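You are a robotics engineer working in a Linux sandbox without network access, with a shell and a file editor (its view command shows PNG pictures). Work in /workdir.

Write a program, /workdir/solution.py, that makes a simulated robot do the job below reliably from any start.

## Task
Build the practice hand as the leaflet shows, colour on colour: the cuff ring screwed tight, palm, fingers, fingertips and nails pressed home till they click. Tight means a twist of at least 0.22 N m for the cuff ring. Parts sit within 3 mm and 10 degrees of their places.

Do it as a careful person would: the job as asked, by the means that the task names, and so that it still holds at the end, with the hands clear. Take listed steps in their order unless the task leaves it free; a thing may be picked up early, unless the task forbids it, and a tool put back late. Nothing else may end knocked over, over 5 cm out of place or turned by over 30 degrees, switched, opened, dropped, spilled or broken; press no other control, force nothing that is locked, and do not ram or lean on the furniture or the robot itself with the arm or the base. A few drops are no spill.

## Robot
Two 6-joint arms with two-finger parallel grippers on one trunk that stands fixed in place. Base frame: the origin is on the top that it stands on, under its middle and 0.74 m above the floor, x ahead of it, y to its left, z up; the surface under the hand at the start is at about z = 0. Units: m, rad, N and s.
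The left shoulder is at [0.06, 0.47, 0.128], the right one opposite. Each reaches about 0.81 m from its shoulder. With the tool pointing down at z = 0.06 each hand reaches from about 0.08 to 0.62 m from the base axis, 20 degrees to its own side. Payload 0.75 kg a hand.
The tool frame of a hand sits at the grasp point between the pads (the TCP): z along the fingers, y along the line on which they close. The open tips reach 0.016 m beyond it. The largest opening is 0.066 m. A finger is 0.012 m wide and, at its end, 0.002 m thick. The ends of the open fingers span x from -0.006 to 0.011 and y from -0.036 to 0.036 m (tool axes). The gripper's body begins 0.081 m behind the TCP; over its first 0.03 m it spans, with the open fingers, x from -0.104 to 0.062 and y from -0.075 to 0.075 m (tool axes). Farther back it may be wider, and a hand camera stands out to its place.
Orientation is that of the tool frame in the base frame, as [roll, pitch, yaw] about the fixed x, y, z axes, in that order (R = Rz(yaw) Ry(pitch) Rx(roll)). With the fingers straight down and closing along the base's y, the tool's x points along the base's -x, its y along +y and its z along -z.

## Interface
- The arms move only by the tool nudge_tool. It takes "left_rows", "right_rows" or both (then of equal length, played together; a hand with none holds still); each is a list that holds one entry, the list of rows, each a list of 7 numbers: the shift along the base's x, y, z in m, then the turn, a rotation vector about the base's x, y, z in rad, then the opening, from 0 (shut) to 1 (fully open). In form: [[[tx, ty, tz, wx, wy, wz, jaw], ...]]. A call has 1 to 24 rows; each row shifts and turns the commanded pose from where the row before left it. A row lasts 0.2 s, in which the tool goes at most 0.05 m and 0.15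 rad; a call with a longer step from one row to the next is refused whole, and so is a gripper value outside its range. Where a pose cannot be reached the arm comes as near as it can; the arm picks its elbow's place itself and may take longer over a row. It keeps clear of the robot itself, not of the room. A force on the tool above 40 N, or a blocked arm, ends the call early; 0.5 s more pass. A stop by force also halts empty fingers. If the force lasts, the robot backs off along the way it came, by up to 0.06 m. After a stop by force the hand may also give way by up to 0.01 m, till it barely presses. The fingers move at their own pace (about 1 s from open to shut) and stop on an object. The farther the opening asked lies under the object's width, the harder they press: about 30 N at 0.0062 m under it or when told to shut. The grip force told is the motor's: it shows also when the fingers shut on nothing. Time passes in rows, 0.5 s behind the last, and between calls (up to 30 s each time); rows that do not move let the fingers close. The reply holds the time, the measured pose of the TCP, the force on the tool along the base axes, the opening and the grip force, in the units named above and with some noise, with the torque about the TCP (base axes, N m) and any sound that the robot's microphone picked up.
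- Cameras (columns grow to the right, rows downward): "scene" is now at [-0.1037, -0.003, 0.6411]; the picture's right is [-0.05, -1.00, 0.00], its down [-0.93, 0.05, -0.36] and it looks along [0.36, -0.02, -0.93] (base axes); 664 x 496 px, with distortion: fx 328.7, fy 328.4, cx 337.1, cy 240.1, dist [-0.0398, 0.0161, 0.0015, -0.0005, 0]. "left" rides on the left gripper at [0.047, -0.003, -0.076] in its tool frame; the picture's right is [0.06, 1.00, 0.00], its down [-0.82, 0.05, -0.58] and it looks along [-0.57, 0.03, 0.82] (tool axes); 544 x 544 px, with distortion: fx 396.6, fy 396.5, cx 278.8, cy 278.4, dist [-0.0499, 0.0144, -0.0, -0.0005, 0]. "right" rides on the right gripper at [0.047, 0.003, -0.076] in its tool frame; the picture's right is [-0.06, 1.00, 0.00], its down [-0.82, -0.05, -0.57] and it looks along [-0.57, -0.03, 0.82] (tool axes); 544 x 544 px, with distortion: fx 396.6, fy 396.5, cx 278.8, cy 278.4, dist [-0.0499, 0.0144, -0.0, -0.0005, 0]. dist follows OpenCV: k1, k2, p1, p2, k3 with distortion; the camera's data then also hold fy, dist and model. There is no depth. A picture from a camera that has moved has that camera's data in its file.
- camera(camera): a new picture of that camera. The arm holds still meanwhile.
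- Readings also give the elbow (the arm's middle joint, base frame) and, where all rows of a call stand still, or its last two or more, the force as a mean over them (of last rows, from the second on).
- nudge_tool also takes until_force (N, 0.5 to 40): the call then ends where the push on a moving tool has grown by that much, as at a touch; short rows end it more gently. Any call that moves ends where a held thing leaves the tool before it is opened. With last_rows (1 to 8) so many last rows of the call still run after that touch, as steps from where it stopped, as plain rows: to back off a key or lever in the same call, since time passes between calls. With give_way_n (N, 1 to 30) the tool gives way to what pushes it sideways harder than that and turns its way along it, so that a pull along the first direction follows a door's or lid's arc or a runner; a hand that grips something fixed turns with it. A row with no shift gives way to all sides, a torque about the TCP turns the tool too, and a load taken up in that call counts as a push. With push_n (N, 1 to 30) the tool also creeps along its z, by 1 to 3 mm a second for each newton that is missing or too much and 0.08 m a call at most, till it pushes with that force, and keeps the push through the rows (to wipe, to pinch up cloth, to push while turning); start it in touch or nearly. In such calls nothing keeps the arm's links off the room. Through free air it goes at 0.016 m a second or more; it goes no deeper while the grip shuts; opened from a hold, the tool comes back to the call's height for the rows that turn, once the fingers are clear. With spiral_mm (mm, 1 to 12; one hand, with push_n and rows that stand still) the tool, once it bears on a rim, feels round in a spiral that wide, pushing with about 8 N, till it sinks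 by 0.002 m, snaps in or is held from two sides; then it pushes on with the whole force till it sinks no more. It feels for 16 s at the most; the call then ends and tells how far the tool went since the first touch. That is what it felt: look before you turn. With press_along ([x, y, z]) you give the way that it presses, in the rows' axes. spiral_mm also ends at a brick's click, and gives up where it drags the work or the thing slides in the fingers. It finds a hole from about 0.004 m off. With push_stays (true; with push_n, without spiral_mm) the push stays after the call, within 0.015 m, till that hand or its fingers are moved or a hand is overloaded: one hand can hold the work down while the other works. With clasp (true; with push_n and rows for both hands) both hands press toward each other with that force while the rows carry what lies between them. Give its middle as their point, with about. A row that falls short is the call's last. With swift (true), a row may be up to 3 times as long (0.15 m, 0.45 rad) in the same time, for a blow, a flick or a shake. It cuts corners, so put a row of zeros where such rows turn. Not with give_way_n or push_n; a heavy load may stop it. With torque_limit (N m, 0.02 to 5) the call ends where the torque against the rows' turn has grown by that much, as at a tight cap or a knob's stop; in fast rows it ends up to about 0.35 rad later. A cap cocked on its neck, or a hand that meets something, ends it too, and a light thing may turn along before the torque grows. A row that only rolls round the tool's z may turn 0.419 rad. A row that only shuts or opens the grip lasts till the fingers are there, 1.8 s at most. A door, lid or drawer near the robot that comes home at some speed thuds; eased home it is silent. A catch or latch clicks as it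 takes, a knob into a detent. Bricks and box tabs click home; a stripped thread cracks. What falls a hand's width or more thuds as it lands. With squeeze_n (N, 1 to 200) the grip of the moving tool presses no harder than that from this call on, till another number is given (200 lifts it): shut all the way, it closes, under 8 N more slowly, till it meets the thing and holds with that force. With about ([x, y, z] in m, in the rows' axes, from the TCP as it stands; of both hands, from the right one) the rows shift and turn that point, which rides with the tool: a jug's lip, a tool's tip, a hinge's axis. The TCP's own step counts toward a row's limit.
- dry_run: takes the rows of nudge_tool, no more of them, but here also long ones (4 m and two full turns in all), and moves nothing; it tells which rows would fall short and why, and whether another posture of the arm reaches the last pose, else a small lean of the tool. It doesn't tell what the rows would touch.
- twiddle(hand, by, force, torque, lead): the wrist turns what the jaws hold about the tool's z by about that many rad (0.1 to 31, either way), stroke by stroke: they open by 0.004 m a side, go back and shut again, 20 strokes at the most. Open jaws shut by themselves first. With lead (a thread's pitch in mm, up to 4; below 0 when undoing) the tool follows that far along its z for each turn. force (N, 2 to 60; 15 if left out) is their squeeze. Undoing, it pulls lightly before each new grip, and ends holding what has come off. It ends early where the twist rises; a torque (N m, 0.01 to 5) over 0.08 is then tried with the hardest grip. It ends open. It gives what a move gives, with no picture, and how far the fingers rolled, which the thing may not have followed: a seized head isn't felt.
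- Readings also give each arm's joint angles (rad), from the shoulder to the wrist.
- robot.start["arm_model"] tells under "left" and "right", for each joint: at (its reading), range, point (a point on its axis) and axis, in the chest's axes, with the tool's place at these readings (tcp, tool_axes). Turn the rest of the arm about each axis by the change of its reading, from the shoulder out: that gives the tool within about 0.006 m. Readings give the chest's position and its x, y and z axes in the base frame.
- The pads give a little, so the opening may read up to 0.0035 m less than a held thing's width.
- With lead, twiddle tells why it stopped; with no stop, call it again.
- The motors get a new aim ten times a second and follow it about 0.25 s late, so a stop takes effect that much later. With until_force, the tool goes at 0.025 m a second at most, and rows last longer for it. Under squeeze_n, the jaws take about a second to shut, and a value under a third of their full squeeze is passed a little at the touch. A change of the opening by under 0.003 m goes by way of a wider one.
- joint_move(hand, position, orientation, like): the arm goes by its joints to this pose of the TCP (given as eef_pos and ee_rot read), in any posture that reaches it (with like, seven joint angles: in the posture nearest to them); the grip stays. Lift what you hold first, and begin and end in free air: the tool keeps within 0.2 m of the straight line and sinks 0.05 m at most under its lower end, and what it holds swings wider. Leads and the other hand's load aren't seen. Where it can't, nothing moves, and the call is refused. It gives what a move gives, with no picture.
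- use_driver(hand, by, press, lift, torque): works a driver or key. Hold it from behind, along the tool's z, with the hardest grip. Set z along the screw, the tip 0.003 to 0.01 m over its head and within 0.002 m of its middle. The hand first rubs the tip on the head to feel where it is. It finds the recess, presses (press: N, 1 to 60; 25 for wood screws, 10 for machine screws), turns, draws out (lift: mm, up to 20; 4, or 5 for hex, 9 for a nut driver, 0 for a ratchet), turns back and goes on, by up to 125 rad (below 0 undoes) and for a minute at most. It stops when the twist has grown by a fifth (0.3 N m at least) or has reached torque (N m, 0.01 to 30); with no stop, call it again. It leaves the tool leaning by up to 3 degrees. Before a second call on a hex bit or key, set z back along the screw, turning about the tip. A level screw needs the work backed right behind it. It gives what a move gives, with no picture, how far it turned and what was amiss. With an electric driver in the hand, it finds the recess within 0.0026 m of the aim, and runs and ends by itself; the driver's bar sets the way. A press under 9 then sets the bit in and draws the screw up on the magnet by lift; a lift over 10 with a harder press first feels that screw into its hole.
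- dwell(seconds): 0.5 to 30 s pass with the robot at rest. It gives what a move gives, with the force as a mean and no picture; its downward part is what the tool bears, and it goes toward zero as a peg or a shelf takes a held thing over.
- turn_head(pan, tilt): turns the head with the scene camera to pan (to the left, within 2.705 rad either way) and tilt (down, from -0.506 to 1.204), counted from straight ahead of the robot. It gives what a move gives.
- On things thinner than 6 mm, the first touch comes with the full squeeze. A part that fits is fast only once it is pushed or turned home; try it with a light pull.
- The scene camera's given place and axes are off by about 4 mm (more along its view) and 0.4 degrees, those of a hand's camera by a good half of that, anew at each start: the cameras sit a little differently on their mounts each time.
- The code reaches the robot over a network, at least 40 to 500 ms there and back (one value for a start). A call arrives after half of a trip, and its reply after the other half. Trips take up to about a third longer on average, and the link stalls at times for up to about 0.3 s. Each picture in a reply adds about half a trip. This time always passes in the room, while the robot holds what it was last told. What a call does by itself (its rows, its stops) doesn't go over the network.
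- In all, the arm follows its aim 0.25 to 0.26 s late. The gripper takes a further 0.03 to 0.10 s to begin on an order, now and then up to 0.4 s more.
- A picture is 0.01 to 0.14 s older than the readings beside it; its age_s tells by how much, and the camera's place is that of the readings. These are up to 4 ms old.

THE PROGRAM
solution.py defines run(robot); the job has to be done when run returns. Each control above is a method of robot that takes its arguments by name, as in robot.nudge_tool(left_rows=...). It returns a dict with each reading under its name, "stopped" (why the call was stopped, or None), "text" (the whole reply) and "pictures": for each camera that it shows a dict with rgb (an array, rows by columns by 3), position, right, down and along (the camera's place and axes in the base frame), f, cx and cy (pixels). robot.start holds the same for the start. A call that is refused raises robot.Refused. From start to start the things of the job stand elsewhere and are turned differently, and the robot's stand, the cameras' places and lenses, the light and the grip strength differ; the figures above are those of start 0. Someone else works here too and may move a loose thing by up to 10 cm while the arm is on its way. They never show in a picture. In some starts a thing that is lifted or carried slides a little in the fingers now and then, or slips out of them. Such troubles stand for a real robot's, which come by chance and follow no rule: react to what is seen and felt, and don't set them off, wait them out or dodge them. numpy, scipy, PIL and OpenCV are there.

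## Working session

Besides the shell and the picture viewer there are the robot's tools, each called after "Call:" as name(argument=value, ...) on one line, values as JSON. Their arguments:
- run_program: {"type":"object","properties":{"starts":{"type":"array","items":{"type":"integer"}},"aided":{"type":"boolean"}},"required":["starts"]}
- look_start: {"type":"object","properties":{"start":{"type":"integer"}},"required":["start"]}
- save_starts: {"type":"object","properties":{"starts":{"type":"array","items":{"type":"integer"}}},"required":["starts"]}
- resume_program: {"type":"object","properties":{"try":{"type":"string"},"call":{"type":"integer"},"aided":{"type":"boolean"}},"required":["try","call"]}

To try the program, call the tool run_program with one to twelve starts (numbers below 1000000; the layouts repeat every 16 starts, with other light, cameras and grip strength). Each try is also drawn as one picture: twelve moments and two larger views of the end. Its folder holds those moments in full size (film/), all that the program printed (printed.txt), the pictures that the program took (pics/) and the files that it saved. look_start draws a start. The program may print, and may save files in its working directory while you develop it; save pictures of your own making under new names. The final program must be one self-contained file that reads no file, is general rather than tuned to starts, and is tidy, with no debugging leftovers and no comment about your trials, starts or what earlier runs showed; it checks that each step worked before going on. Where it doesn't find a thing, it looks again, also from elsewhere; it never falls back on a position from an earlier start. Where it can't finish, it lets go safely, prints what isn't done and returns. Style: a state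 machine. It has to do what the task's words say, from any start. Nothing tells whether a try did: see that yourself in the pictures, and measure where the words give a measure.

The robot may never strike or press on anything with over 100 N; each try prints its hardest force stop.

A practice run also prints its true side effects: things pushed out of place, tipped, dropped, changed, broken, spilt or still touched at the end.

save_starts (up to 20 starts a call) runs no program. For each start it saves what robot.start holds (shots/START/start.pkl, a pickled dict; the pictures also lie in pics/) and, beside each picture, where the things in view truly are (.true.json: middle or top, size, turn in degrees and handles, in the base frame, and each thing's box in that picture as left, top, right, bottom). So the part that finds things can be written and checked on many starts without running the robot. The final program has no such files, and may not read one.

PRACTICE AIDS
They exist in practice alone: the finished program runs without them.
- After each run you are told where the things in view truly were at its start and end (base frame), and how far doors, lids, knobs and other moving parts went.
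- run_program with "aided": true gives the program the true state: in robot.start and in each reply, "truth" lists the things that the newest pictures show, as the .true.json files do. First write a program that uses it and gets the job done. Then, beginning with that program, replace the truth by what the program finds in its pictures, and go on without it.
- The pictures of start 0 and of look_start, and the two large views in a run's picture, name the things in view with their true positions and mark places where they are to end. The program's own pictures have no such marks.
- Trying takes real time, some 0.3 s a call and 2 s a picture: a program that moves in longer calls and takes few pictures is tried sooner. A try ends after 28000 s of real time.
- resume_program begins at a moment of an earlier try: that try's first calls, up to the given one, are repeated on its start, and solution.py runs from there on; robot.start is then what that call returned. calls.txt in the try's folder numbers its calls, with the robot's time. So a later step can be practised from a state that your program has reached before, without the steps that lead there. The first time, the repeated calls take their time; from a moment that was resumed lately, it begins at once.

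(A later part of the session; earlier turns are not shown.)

View /workdir/v/m.png

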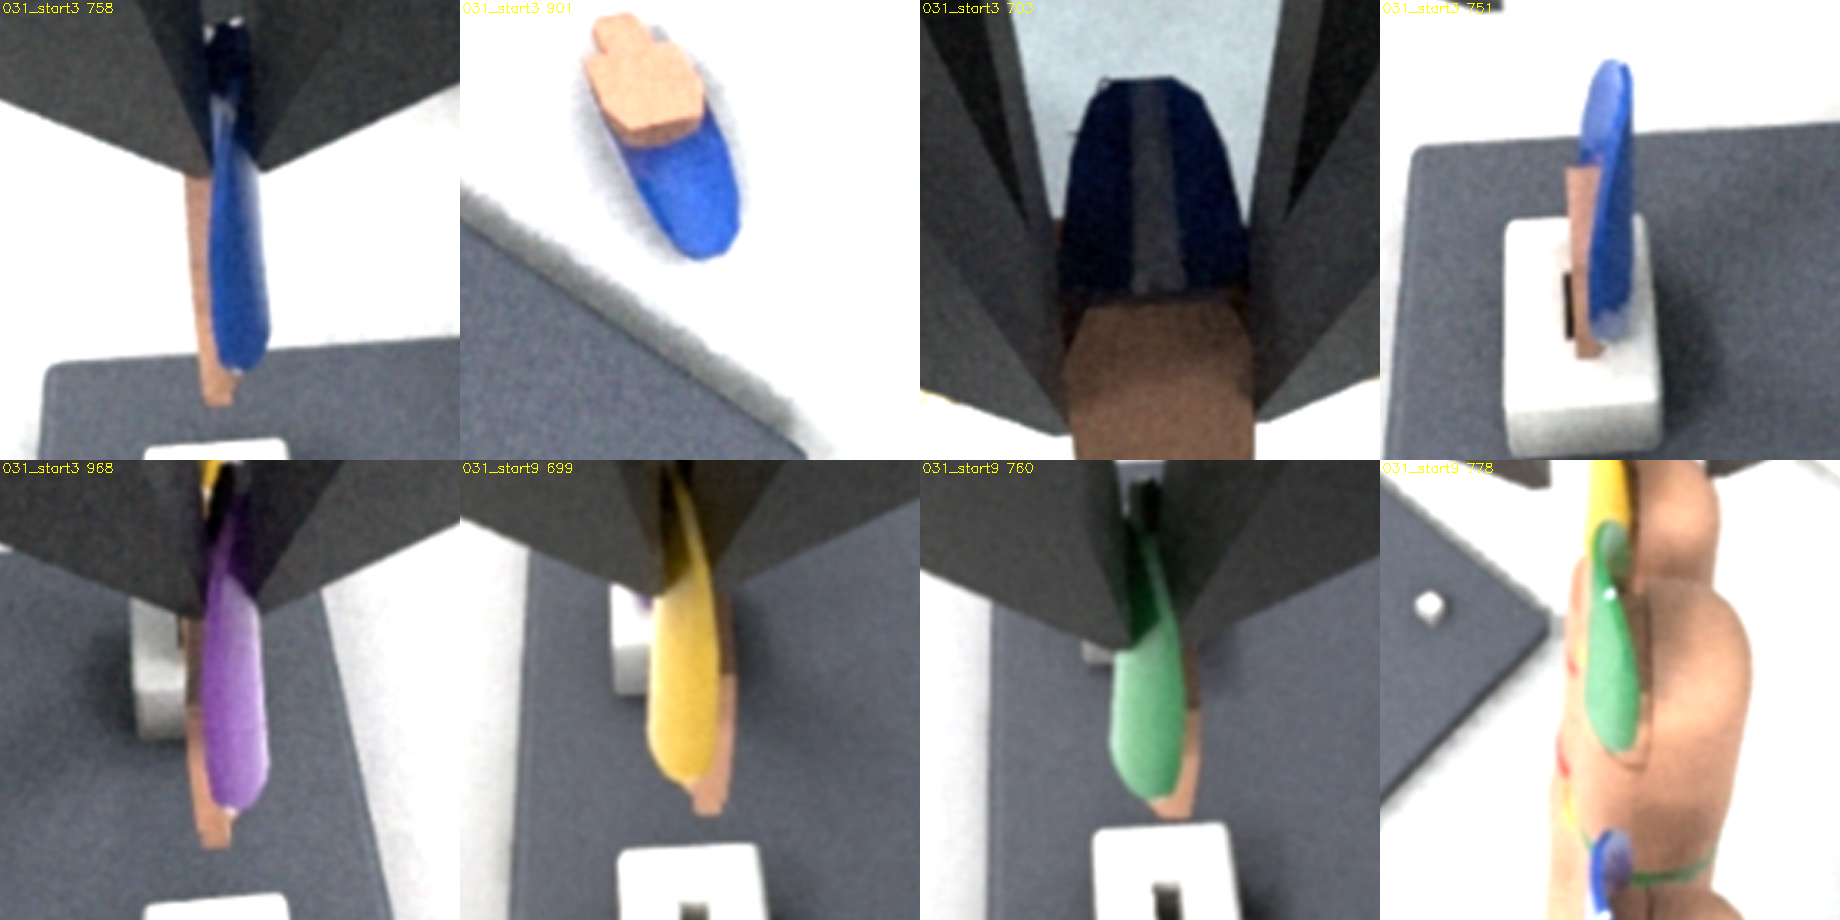

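```bash
cd /workdir; wc -l src/*.py; cat dev.py; cat dim.json | head -c 3000
```

```text
    95 src/a_geo.py
   247 src/b_shape.py
   296 src/c_see.py
   291 src/d_arm.py
   219 src/e_world.py
   219 src/f_space.py
   299 src/g_plan.py
   236 src/h_find.py
    84 src/i_move.py
   240 src/j_survey.py
   336 src/k_work.py
   188 src/l_job.py
  2750 total
"""loads the src pieces into one namespace, with development helpers"""
import glob,pickle,json,os,sys,time
def _load():
    g=globals()
    if not os.path.exists('/workdir/src/a_size.py'): g['DIM']=json.load(open('/workdir/dim.json'))
    for f in sorted(glob.glob('/workdir/src/[a-z]_*.py')): exec(compile(open(f).read(),f,'exec'),g)
_load()
np.set_printoptions(precision=2,suppress=True,linewidth=220)
from PIL import Image
U=np.array([1e3]*3+[57.3]*3)
def overlay(view,bodies,r=None,centre=None,size=400,label='',flip=True):
    d=Drawing(view,bodies); e=d.edges(2.5)
    im=np.clip(view.rgb,0,255).astype(np.uint8)
    if centre is None: centre=view.size/2
    if r is None: r=view.size.max()/2
    s=size/(2*r); M=np.array([[s,0,size/2-s*centre[0]],[0,s,size/2-s*centre[1]]])
    if flip: M=np.array([[-s,0,size/2+s*centre[0]],[0,-s,size/2+s*centre[1]]])
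    im=cv2.warpAffine(im,M,(size,size),flags=cv2.INTER_CUBIC)
    if e is not None and len(e['uv']):
        off,sc=find_edges(view,e,2)
        for uv,o,c in zip(e['uv']@M[:,:2].T+M[:,2],off,sc):
            cv2.circle(im,tuple(int(x) for x in np.round(uv*4)),3,(0,255,0) if c>.15 and abs(o)<1 else (255,0,255),-1,cv2.LINE_AA,2)
    cv2.putText(im,label,(2,12),0,0.42,(255,255,0),1,cv2.LINE_AA)
    return im
def grid(ims,out='/workdir/v/m.png',cols=5):
    ims=list(ims); cols=min(cols,len(ims)); ims+= [np.zeros_like(ims[0])]*(-len(ims)%cols)
    Image.fromarray(np.vstack([np.hstack(ims[i:i+cols]) for i in range(0,len(ims),cols)])).save(out)
def myname(n):
    for k in ('base','wrist','ring','palm'):
        if k in n: return k
    if 'board' in n or n=='leaflet': return n
    return n.split('-')[0].split()[0]+(' nail' if 'nail' in n else ' tip' if 'tip' in n else ' finger')
def true_pose(t):
    s=shape_of(myname(t['name'])); R=rot_z(t['yaw']*DEG); m=s.middle.copy(); m[2]=0
    return pose(np.r_[t['centre'][:2],t['foot_top_z'][0]+(0.006 if 'nail tip' in t['name'] else 0)]-R@m,R)
def layout(start):
    T={}
    for f in glob.glob(f'/workdir/shots/{start%16}/pics/*.true.json'):
        d=json.load(open(f)); T.update({myname(x['name']):x for x in (d if isinstance(d,list) else d['things'])})
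    return T
class Tap:
    """stands in for the robot: counts calls, keeps truth and prints unusual text"""
    def __init__(s,robot): s.r=robot; s.start=robot.start; s.Refused=robot.Refused; s.n=0; s.pics=0; s.truth={}; s.note(robot.start); s.clock=0
    def note(s,r): s.truth.update({myname(t['name']):t for t in r.get('truth',[])}); s.clock=r.get('clock',getattr(s,'clock',0))
    def __getattr__(s,k):
        def f(**kw):
            if s.n>s.__dict__.get('limit',1e9): raise Stop()
            r=getattr(s.r,k)(**kw); s.n+=1; s.pics+=k=='camera'; s.note(r)
            extra=[l for l in r['text'].split('\n') if l and not l.startswith(('clock','left_','right_','chest','head pan','left joints allow','right joints allow','picture','The picture','stops so far'))]
            if k not in('camera',) and extra: print('   [%d %s]'%(s.n,k),*dict.fromkeys(x.replace('; the commanded pose is now the measured one','; RESET') for x in extra))
            return r
        return f
class Fixed:
    def __init__(s): s.T=np.eye(4)
def shot(s): return pickle.load(open(f'/workdir/shots/{s}/start.pkl','rb'))
def scene_view(pic): return View(pic,Fixed(),camera_pose(pic))
class Dummy:
    def __init__(s,start): s.start=start
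def keep(view):
    """a view, frozen, small enough to store"""
    import copy
    v=copy.copy(view); v.masks={}; v.carrier=Fixed(); v.carrier.T=view.carrier.T.copy(); v.rgb=np.clip(view.rgb*200,0,65535).astype(np.uint16); return v
def thaw(v):
    v.rgb=v.rgb.astype(np.float32)/200 if v.rgb.dtype==np.uint16 else v.rgb; return v
def lying_pose(t,roll=0.):
    n=myname(t['name']); s=shape_of(n); R=rot_z(t['yaw']*DEG)@rot_x(t['tilt']*DEG)@rot_z(roll*(n!='palm'))
    return pose(np.array(t['centre'])-R@s.middle,R)
def quiet(): sys.stdout=open('log.txt','w',buffering=1)
Fixed.chain=lambda s:[s]
Fixed.place=property(lambda s:s.T)
def errors(w,truth):
    out=[]
    for n,t in w.things.items():
        if n in truth and n!='leaflet':
            x=truth[n]; e=(t.middle-x['centre'])*1e3; dy=wrap(heading(t.place[:3,0])-x['yaw']*DEG)/DEG*(n!='ring')
            if x['tilt']>30: dy=0
            out.append((n,e.round(1).tolist(),round(float(dy)),round(tilt_of(t.place)/DEG-x['tilt'])))
    return out
def spy():
    """logs looks and keeps small overlays"""
    look=World.look
    def wrapped(w,view,subjects=()):
        t0=time.time(); arm=view.carrier; before=arm.T; rel=[inv(arm.T)@s.place for s in subjects]
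        ok=look(w,view,subjects)
        if subjects:
            print('  look %d %s %s'%(w.robot.n,arm.side[0],'ok' if ok else 'FAIL'),*['|%s m%.2f n%d d%s'%(s.name,s.match,s.seen,np.round(gap(s.place,arm.T@x)*U,1).tolist()) for s,x in zip(subjects,rel)])
            s=subjects[-1]; d=norm(s.middle-view.T[:3,3]); r=float(np.clip(396*.75*norm(s.shape.high-s.shape.low)/d,110,280))
            m=[(b,b.mute,b.match,b.seen) for b in list(w.things.values())]
            for b in subjects: b.mute=False
            im=overlay(view,w.in_sight(view)+[arm.jaws],r=r,centre=view.project(s.middle)[0],size=380,label='%d %s %s'%(w.robot.n,s.name,'' if ok else 'FAIL'))
            Image.fromarray(im).save('o_%04d.jpg'%w.robot.n,quality=88)
        return ok
    World.look=wrapped
    g=globals(); rec=g['recognise']; rs=g['respin']
    def recognise(w,view,around,blob,names):
        t0=time.time(); x=rec(w,view,around,blob,names); print('  recognise',w.robot.n,blob.point,'%.3f'%blob.size,x and (x.name,round(float(x.score),2),round(tilt_of(x.T)/DEG)),'%.1fs'%(time.time()-t0)); return x
    def respin(w,view,thing):
        x=rs(w,view,thing)
        if x is not None: print('  RESPIN',w.robot.n,thing.name,gap(x,thing.place)*U)
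        return x
    g['recognise']=recognise; g['respin']=respin
def dump(w,name):
    r=w.robot; hold=[w,w.head]+w.arms
    for x in hold: x.robot=None
    pickle.dump((w,r.n,r.truth),open(name,'wb'))
    for x in hold: x.robot=r
def sheet(run,first=0,count=24,cols=6,size=300,pick=None):
    F=sorted(glob.glob(f'/workdir/runs/{run}*/o_*.jpg')); F=[f for f in F if (int(f[-8:-4]) in pick if pick else int(f[-8:-4])>=first)][:count]
    grid([np.array(Image.open(f).resize((size,size),Image.LANCZOS)) for f in F],cols=cols)
def trace():
    """logs the states and the details of inserting"""
    g=globals()
    for st in State:
        n=st.name.lower()
        if hasattr(Job,n):
            def wrap_(fn,n):
                def f(job):
                    h=job.handling; t0=time.time()
                    print('#%d %s %s %s'%(job.world.robot.n,n.upper(),job.task,desc(h.move) if h and n in('approach','carry') else ''))
                    if n in('choose',): checkpoint(job)
                    return fn(job)
                return f
            setattr(Job,n,wrap_(getattr(Job,n),n))
    def after(cls,n,text):
        fn=getattr(cls,n)
        def f(s,*a,**k):
            r=fn(s,*a,**k); t=text(s,r,*a)
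            if t: print('   ',n,t)
            return r
        setattr(cls,n,f)
    def off(h): return '%d off %s F %s w%.1f'%(h.world.robot.n,np.round(gap(inv(h.goal)@h.thing.place,np.eye(4))*U,1).tolist(),h.arm.force.round().tolist(),h.arm.width*1e3)
    for n in ('lower','press','draw_out'): after(Handling,n,lambda h,r,*a:off(h))
    after(Handling,'lift',lambda h,r:'%s in hand %s w%.1f'%(r,np.round(gap(h.thing.T,inv(h.move.hold.pose))*U,1).tolist(),h.arm.width*1e3))
    after(Arm,'settle',lambda a,r,T,p,*_:'%d %s'%(a.robot.n,np.round((carry(a.T,p)-carry(T,p))*1e3,1).tolist()))
    after(Arm,'roll',lambda a,r,x,*_:'%d %s by %.0f q6 %.0f Tz %.2f F %s z %.1f'%(a.robot.n,r,x/DEG,a.q[5]/DEG,a.torque[2],a.force.round().tolist(),a.T[2,3]*1e3))
    after(Turning,'screw',lambda s,r,*a:'%.0f %s %s'%(r[0]/DEG,r[1],truth_of(s.world,'ring','base')))
    after(Turning,'move_base',lambda s,r,goal:'left %s %s'%(gap(goal,s.world['base'].place)*U,truth_of(s.world,'base')))
    after(Handling,'let_go',lambda h,r:true_off(h.world,h.thing.name))
    after(Survey,'run',lambda s,r,*a:'missing %s bad %s'%(s.missing(),[e for e in errors(s.world,s.world.robot.truth) if norm(e[1])>7 or abs(e[2])>8 or abs(e[3])>8]))
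def truth_of(w,*names): return [(n,t['centre'],t['yaw'],t['tilt'],t['foot_top_z']) for n in names for t in [w.robot.truth.get(n)] if t]
def true_off(w,n):
    T=w.robot.truth
    if n not in T or 'base' not in T: return 'no truth'
    return 'TRUE %s %s tilt %s'%(n,np.round(gap(inv(true_pose(T['base'])@goal_of(n))@true_pose(T[n]),np.eye(4))*U)[[0,1,2,5]].tolist(),T[n]['tilt'])
def desc(m):
    R=m.hold.pose[:3,:3]; return '%s %.1f L%d b%d%s'%(m.arm.side[0],m.cost,round(np.arccos(np.clip(-R[2,2],-1,1))/DEG)*(1 if R[2,0]<1e-6 else -1),round(heading(-R[:,1])/DEG+90)%360,'' if m.final else ' ->(%.2f,%.2f)'%tuple(m.goal[:2,3]))
def checkpoint(job):
    w=job.world; r=w.robot; hold=[w,w.head]+w.arms
    for x in hold: x.robot=None
    try: pickle.dump((job,r.n,r.truth),open('cp_%04d.pkl'%r.n,'wb'))
    finally:
        for x in hold: x.robot=r
def restore(robot,run,n):
    job,n,truth=pickle.load(open(glob.glob(f'/workdir/runs/{run}*/cp_{n:04d}.pkl')[0],'rb')); w=job.world; r=Tap(robot); r.n=n; r.truth=truth
    for x in [w,w.head]+w.arms: x.robot=r
    w.dress(); return job
class Stop(Exception): pass
def drive(robot,resume=None,until=None,calls=4000):
    """runs the job with logging; until: a part after which to stop"""
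    import traceback
    quiet(); spy(); trace(); t0=time.time(); msg=''
    job=restore(robot,*resume) if resume else Job(Tap(robot)); r=job.world.robot; r.limit=r.n+calls
    Job.choose0=Job.choose
    Job.choose=lambda s:(_ for _ in ()).throw(Stop()) if until and all(s.is_seated(n) for n in until) else Job.choose0(s)
    if resume: Job.ready=lambda s: State.CHOOSE
    try: job.run()
    except Stop: msg='stopped'
    except Exception as e: traceback.print_exc(file=sys.stdout); msg=repr(e)
    sys.stdout=sys.__stdout__
    print(msg,'seated',sum(job.is_seated(n) for n in PARTS),'tight',job.tight,dict(job.setbacks),r.n,'calls',round(time.time()-t0),'s')
{"base": [59.8, 13, 24.6, 26], "base peg": [16.8, 10.5, 12, 12, 1.5], "wrist": [24.3, 4, 19.9, 18.5, 19.6, 16.4, 20, 15.8, 36], "wrist peg": [16.8, 10.5, 12, 13, 1.5], "ring": [28.8, 11, 28.4, 21.1, 15], "peg": [8.4, 5.25, 6, 9, 1.2], "band": [3, 4], "palm body": [[0.0, -19.8, 19.2, 16.1, 0], [15.0, -23.2, 23.3, 16.2, 0], [30.0, -32.4, 33.9, 15.1, 0], [50.0, -39.8, 42.0, 13.8, 0], [70.0, -41.3, 46.3, 12.9, 0], [82.0, -40.1, 46.1, 11.0, 0]], "palm thumb": [[20.0, -45.0, -20.0, 7.9, 0], [28.0, -65.3, -20.0, 13.4, 0], [36.0, -71.0, -35.0, 10.8, 0], [42.0, -72.0, -49.9, 10.4, 0]], "red stub": [-64.5, 50, 11.1], "yellow stub": [-33, 96, 9.8], "green stub": [-9, 100, 10.1], "blue stub": [15, 96, 9.5], "purple stub": [37.5, 88, 8.9], "finger profile": [[0.1, 1.03, -0.0, 1.001], [0.2, 1.03, -0.01, 1.001], [0.3, 1.02, 0.03, 0.991], [0.4, 1.0, 0.12, 0.972], [0.45, 0.98, 0.25, 0.953], [0.5, 0.96, 0.38, 0.933], [0.6, 1.01, 0.58, 0.982], [0.7, 1.03, 0.79, 1.001], [0.8, 1.02, 0.95, 0.991], [0.9, 1.01, 1.0, 0.982]], "red finger": [10.93, 10.31, -5, 28], "yellow finger": [9.41, 8.92, -4, 40], "green finger": [9.72, 9.23, -1, 45], "blue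 finger": [9.16, 8.69, 2, 42], "purple finger": [8.51, 8.13, 5, 31], "tip": [0.92, 0.32, 7.16, 1.85], "red tip": [10.3, 9.95, 21, 36, 3.1, 4.7], "yellow tip": [8.94, 8.57, 25, 40, 2.6, 4.3], "green tip": [9.17, 8.79, 28, 43, 2.8, 4.4], "blue tip": [8.63, 8.29, 26, 41, 2.6, 4.4], "purple tip": [8.07, 7.73, 21, 36, 2.4, 4.0], "nail": [2.02, 9.53, 0.96, 6.0, 2.0, 6.0, 0.94], "nail profile": [[0.0, 0.67, 0.6], [2.0, 0.86, 0.12], [4.5, 1.01, 0.02], [9.0, 1.04, -0.04], [13.0, 1.02, -0.03], [17.0, 0.98, -0.03], [22.0, 0.88, 0.01], [26.0, 0.72, -0.05], [28.5, 0.48, -0.1], [29.01, 0.2, 0.09]], "red nail": [16.5, 5.0], "yellow nail": [14.4, 3.9], "green nail": [14.9, 4.3], "blue nail": [13.8, 3.8], "purple nail": [13.2, 3.7], "board": [249.6, 109.2, 10], "nail board": [48, -35, 19.3, 13.6, 18], "finger board": [48, 32], "jaw": [[15.6, -2.6, 7.3, 0, 1.8], [-10, -11.7, 12.5, 2.5, 12.8], [-50, -26.1, 21, 6.6, 29.6]], "board peg": [7.3, 4.5, 5.1, 6.2, -0.1], "palm peg": [8, 32.5, 16.8, 10.5, 11.5, 10.5, 1.8], "leaflet": [424, 302, 30]}
```

```bash
cd /workdir; cat src/a_geo.py src/b_shape.py
```

```text
import re
from collections import Counter, namedtuple
from enum import Enum
from functools import lru_cache

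import cv2
import numpy as np
from scipy.sparse.csgraph import dijkstra
from scipy.spatial import ConvexHull
from scipy.spatial.transform import Rotation

MM = 0.001
DEG = np.pi / 180
UP = np.array([0.0, 0.0, 1.0])


# ---------------------------------------------------------------- geometry

def rot(vector):
    return cv2.Rodrigues(np.asarray(vector, float))[0]


def rotvec(matrix):
    return Rotation.from_matrix(matrix).as_rotvec()


def rot_about(axis, angle):
    i, j = (axis + 1) % 3, (axis + 2) % 3
    R = np.zeros(np.shape(angle) + (3, 3))
    R[..., axis, axis] = 1
    R[..., i, i] = R[..., j, j] = np.cos(angle)
    R[..., j, i], R[..., i, j] = np.sin(angle), -np.sin(angle)
    return R


def rot_x(angle):
    return rot_about(0, angle)


def rot_y(angle):
    return rot_about(1, angle)


def rot_z(angle):
    return rot_about(2, angle)


def pose(position=(0, 0, 0), turn=np.eye(3)):
    """One pose, or many."""
    T = np.zeros(np.broadcast_shapes(np.shape(position)[:-1], turn.shape[:-2]) + (4, 4))
    T[..., :3, :3], T[..., :3, 3], T[..., 3, 3] = turn, position, 1
    return T


def inv(T):
    return pose(-T[:3, :3].T @ T[:3, 3], T[:3, :3].T)


def carry(T, points):
    points = np.asarray(points, float)
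    return points @ np.swapaxes(T[..., :3, :3], -1, -2) + (T[:3, 3] if T.ndim == 2 else T[..., None, :3, 3])


def shifted(T, by):
    return pose(T[..., :3, 3] + by, T[..., :3, :3])


def nudged(T, step):
    """T shifted by step[:3] and turned by step[3:] about its own origin."""
    return pose(T[:3, 3] + step[:3], rot(step[3:]) @ T[:3, :3])


def gap(A, B):
    """The step that takes B to A."""
    return np.r_[A[:3, 3] - B[:3, 3], rotvec(A[:3, :3] @ B[:3, :3].T)]


def norm(v):
    return np.linalg.norm(v, axis=-1)


def wrap(a):
    return (a + np.pi) % (2 * np.pi) - np.pi


def heading(v):
    return np.arctan2(v[1], v[0])


def level(a):
    return np.array([np.cos(a), np.sin(a), 0.0])


def tilt_of(T):
    return np.arccos(np.clip(T[2, 2], -1, 1))
# ---------------------------------------------------------------- shapes of the parts (mm)
# A part's frame: origin under its socket, z up, the thumb toward -x, the nails toward -y.

ANY, SKIN, WHITE, DARK, METAL, HOLE, RED, YELLOW, GREEN, BLUE, PURPLE, GOLD, JAW = range(13)
COLOURS = ("red", "yellow", "green", "blue", "purple")
PAINT = dict(zip(COLOURS, (RED, YELLOW, GREEN, BLUE, PURPLE)))


class Shape:
    """A stack of convex slabs and flat faces. Pieces of one surface have no edge between them.
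    For keeping clear of it there are coarser blocks: middle, half sizes and the corners' radius."""

    def __init__(self):
        self.chunks, self.pieces, self.blocks, self.count, self.surfaces = [], [], [], 0, 0

    def block(self, rings, rounded):
        first = 0
        for k in range(1, len(rings)):
            if k == len(rings) - 1 or abs(rings[k][0, 2] - rings[first][0, 2]) >= 14:
                points = np.concatenate(rings[first:k + 1]) * MM
                half = np.ptp(points, axis=0) / 2
                self.blocks.append(np.r_[points.min(0) + half, half, half[:2].min() * rounded])
                first = k

    def surface(self):
        self.surfaces += 1
        return self.surfaces

    def add(self, points, stuff, surface=None, normal=(0, 0, 0), height=None, trust=1.0):
        points = np.asarray(points, float) * MM
        height = points[:, 2].mean() if height is None else height * MM
        self.chunks.append(points)
        self.pieces.append((self.count, self.count + len(points), stuff,
                            surface or self.surface(), height, trust, *normal))
        self.count += len(points)

    def loft(self, rings, stuff, cap=None, trust=1.0):
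        surface = self.surface()
        self.block(rings, 1)
        for low, high in zip(rings, rings[1:]):
            self.add(np.r_[low, high], stuff, surface, trust=trust)
        if cap is not None:
            self.add(rings[-1], cap, normal=UP, trust=trust)

    def prism(self, rings, stuff, trust=1.0):
        """A loft of few corners (counterclockwise), with an edge round every face."""
        self.block(rings, 0)
        for low, high in zip(rings, rings[1:]):
            for a in range(len(low)):
                quad = np.array([low[a - 1], low[a], high[a], high[a - 1]])
                self.add(quad, stuff, normal=np.cross(quad[1] - quad[0], quad[3] - quad[0]),
                         height=rings[-1][0, 2], trust=trust)
        self.add(rings[-1], stuff, normal=UP, trust=trust)

    def peg(self, x, y, z, size):
        wide, narrow, deep, high, bevel = size
        self.prism([key(x, y, z, wide, narrow, deep), key(x, y, z + high - bevel, wide, narrow, deep),
                    key(x, y, z + high, wide - 2.4 * bevel, narrow - 1.6 * bevel, deep - 2 * bevel)], WHITE)

    def socket(self, rim, stuff, size):
        self.add(rim, stuff, normal=-UP)
        self.add(key(0, 0, -0.02, size[0] + 2, size[1] + 1.6, size[2] + 1.6), ANY, normal=-UP, trust=0.5)

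    def done(self):
        self.points = np.concatenate(self.chunks)
        table = np.array(self.pieces, float)
        self.start, self.end, self.stuff, self.surface_of = table[:, :4].T.astype(int)
        self.height, self.trust, self.normal = table[:, 4], table[:, 5], table[:, 6:]
        self.low, self.high = self.points.min(0), self.points.max(0)
        self.middle = (self.low + self.high) / 2
        self.blocks = np.array(self.blocks)
        return self


def oval(z, rx, ry=None, x=0.0, y=0.0, corners=40):
    a = np.arange(corners) * 2 * np.pi / corners
    swell = 1 + (np.pi / corners) ** 2 / 3
    ry = rx if ry is None else ry
    return np.c_[x + swell * rx * np.cos(a), y + swell * ry * np.sin(a), np.full(corners, z)]


def key(x, y, z, wide, narrow, deep):
    return np.array([[x - wide / 2, y - deep / 2, z], [x + wide / 2, y - deep / 2, z],
                     [x + narrow / 2, y + deep / 2, z], [x - narrow / 2, y + deep / 2, z]])


def box(x, y, z, wide, deep):
    return key(x, y, z, wide, wide, deep)


def base_shape(covered):
    radius, high, boss, top = DIM["base"]
    s = Shape()
    s.loft([oval(0, radius, corners=90), oval(high, radius, corners=90)], DARK, DARK)
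    s.loft([oval(high, boss), oval(top, boss)], ANY, trust=0.1)
    s.add(oval(top, boss, corners=60), METAL, normal=UP)
    if "wrist" not in covered:
        s.peg(0, 0, top, DIM["base peg"])
    return s.done()


def wrist_shape(covered):
    flange, thick, rx0, ry0, rx1, ry1, rx2, ry2, top = DIM["wrist"]
    s = Shape()
    s.loft([oval(0, flange), oval(thick, flange)], SKIN, SKIN)
    s.socket(oval(0, flange), SKIN, DIM["base peg"])
    at = np.linspace(0, 1, 7)
    rx, ry = (np.polyval(np.polyfit([0, 0.5, 1], r, 2), at) for r in ((rx0, rx1, rx2), (ry0, ry1, ry2)))
    s.loft([oval(thick + (top - thick) * t, a, b) for t, a, b in zip(at, rx, ry)], SKIN, SKIN)
    if not covered:
        s.peg(0, 0, top, DIM["wrist peg"])
    return s.done()


def ring_shape(covered):
    grip, grip_high, outer, inner, high = DIM["ring"]
    s = Shape()
    s.loft([oval(0, grip, corners=60), oval(grip_high, grip, corners=60),
            oval(high, outer, corners=60)], GOLD, GOLD)
    s.add(oval(high + 0.02, inner, corners=60), ANY, normal=UP)
    return s.done()


def palm_shape(covered):
    s = Shape()
    for limb in ("palm body", "palm thumb"):
        rings = [oval(z, (x1 - x0) / 2, ry, (x0 + x1) / 2, y) for z, x0, x1, ry, y in DIM[limb]]
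        s.loft(rings, SKIN, trust=0.05)
        if limb == "palm body":
            s.socket(rings[0], SKIN, DIM["wrist peg"])
    for colour in COLOURS:
        x, z, radius = DIM[colour + " stub"]
        band = z - DIM["band"][0]
        s.loft([oval(band - d, radius, x=x) for d in (8, 4, 0)], SKIN, trust=0.1)
        s.loft([oval(band, radius, x=x), oval(z, radius, x=x)], PAINT[colour], PAINT[colour])
        if colour + " finger" not in covered:
            s.peg(x, 0, z, DIM["peg"])
    return s.done()


def finger_shape(colour, covered):
    foot, head, bend, top = DIM[colour + " finger"]
    band = DIM["band"][1]
    s = Shape()
    s.loft([oval(0, foot), oval(band, foot)], PAINT[colour])
    s.socket(oval(0, foot), PAINT[colour], DIM["peg"])
    rings = [oval(band, foot)]
    for t, wide, share, deep in DIM["finger profile"]:
        radius = foot + (head - foot) * t
        rings.append(oval(band + (top - band) * t, radius * wide, radius * deep, bend * share))
    s.loft(rings + [oval(top, head, x=bend)], SKIN, SKIN)
    if not covered:
        s.peg(bend, 0, top, DIM["peg"])
    return s.done()


def tip_shape(colour, covered):
    foot, radius, shelf, top, cut, slot = DIM[colour + " tip"]
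    band = DIM["band"][1]
    dome, belly, slot_wide, slot_deep = DIM["tip"]
    s = Shape()
    s.loft([oval(0, foot), oval(band, foot)], PAINT[colour])
    s.socket(oval(0, foot), PAINT[colour], DIM["peg"])
    rings = [oval(band + (shelf - band) * t, foot + (radius - foot) * t + belly * 4 * t * (1 - t))
             for t in np.linspace(0, 1, 6)]
    surface, flat = s.surface(), s.surface()
    s.block([rings[0], rings[-1]], 1)
    for low, high in zip(rings, rings[1:]):
        s.add(np.r_[low, high], SKIN, surface)
    s.add(rings[-1], SKIN, normal=UP)
    if not covered:
        s.add(box(0, -slot, shelf + 0.02, slot_wide, slot_deep), HOLE, normal=UP)
    neck = top - dome * radius
    steps = [(shelf, radius), ((shelf + neck) / 2, radius)]
    steps += [(neck + dome * radius * np.sin(a), radius * np.cos(a)) for a in np.arange(0, 85, 12) * DEG]
    rings = [np.maximum(oval(z, r), [-99, -cut, 0]) for z, r in steps]
    s.block(rings[:4], 0.8)
    s.block(rings[3:], 1)
    chords = [box(0, -cut, z, 2 * np.sqrt(max(r * r - cut * cut, 0)), 0) for z, r in steps]
    for k in range(len(steps) - 1):
        s.add(np.r_[rings[k], rings[k + 1], chords[k], chords[k + 1]], SKIN, surface)
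        if k < 8:
            s.add(np.r_[chords[k], chords[k + 1]], SKIN, flat, normal=(0, -1, 0),
                  height=(steps[k][0] + steps[k + 1][0]) / 2 + 0.01)
    return s.done()


def nail_shape(colour, covered):
    """Its origin is the middle of the tab's root."""
    wide, front = DIM[colour + " nail"]
    back, backing, backing_wide, tab_wide, tab_deep, tab_long, curve = DIM["nail"]
    s = Shape()
    if not covered:
        s.prism([box(0, 0, -tab_long, tab_wide, tab_deep), box(0, 0, 0, tab_wide, tab_deep)], SKIN)

    def arc(z, half, y):
        x = np.linspace(-1, 1, 9) * half
        return np.c_[x, y - front + x * x / (curve * wide), np.full(9, z)]

    arcs = [arc(z, share * wide / 2, y) for z, share, y in DIM["nail profile"]]
    shell, skin = s.surface(), s.surface()
    half = backing_wide * wide / 2
    s.block([arcs[0], np.concatenate(arcs)], 0.5)
    for k, (low, high) in enumerate(zip(arcs, arcs[1:])):
        z0, z1 = low[0, 2], high[0, 2]
        s.add(np.r_[low, high, low + (0, 0.8, 0), high + (0, 0.8, 0)], PAINT[colour], shell, height=(z0 + z1) / 2)
        if k < 3:
            block = np.concatenate([box(0, back - 0.5, z, 2 * half, 1) for z in (z0, backing if k == 2 else z1)])
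            for side in (-1, 1):
                s.add(block, SKIN, skin, normal=(0, side, 0), height=(z0 + z1) / 2 + 0.01 * side, trust=0.5)
    s.add(np.r_[arc(backing, half - 0.5, 1.0), box(0, back - 0.5, backing, 2 * half, 1)], SKIN, normal=(0, 1, 0.1),
          height=14, trust=0.2)
    return s.done()


def board_shape(nails):
    long, wide, high = DIM["board"]
    s = Shape()
    s.prism([box(0, 0, z, long, wide - 2.7 * nails) for z in (0, high)], DARK, trust=0.25)
    if nails:
        pitch, row, block_wide, block_deep, top = DIM["nail board"]
        for k in range(-2, 3):
            s.prism([box(k * pitch, row, z, block_wide, block_deep) for z in (high, top)], WHITE)
        s.peg(*DIM["palm peg"][:2], high, DIM["palm peg"][2:])
    else:
        pitch, row = DIM["finger board"]
        for k in range(-2, 3):
            for y in (-row, row):
                s.peg(k * pitch, y, high, DIM["board peg"])
    return s.done()


def leaflet_shape():
    wide, high, lean = DIM["leaflet"]
    s = Shape()
    s.prism([box(0, 4, z, wide, 8) for z in (0, high)], WHITE, trust=0)
    return s.done()


def jaws_shape(width):
    """Both gripper fingers in the tool's frame."""
    s = Shape()
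    for side in (-1, 1):
        rings = [np.array([[x, side * (width / MM / 2 + y), z] for x in (x0, x1) for y in (inner, outer)])
                 for z, x0, x1, inner, outer in DIM["jaw"]]
        s.loft(rings, JAW)
    return s.done()
```

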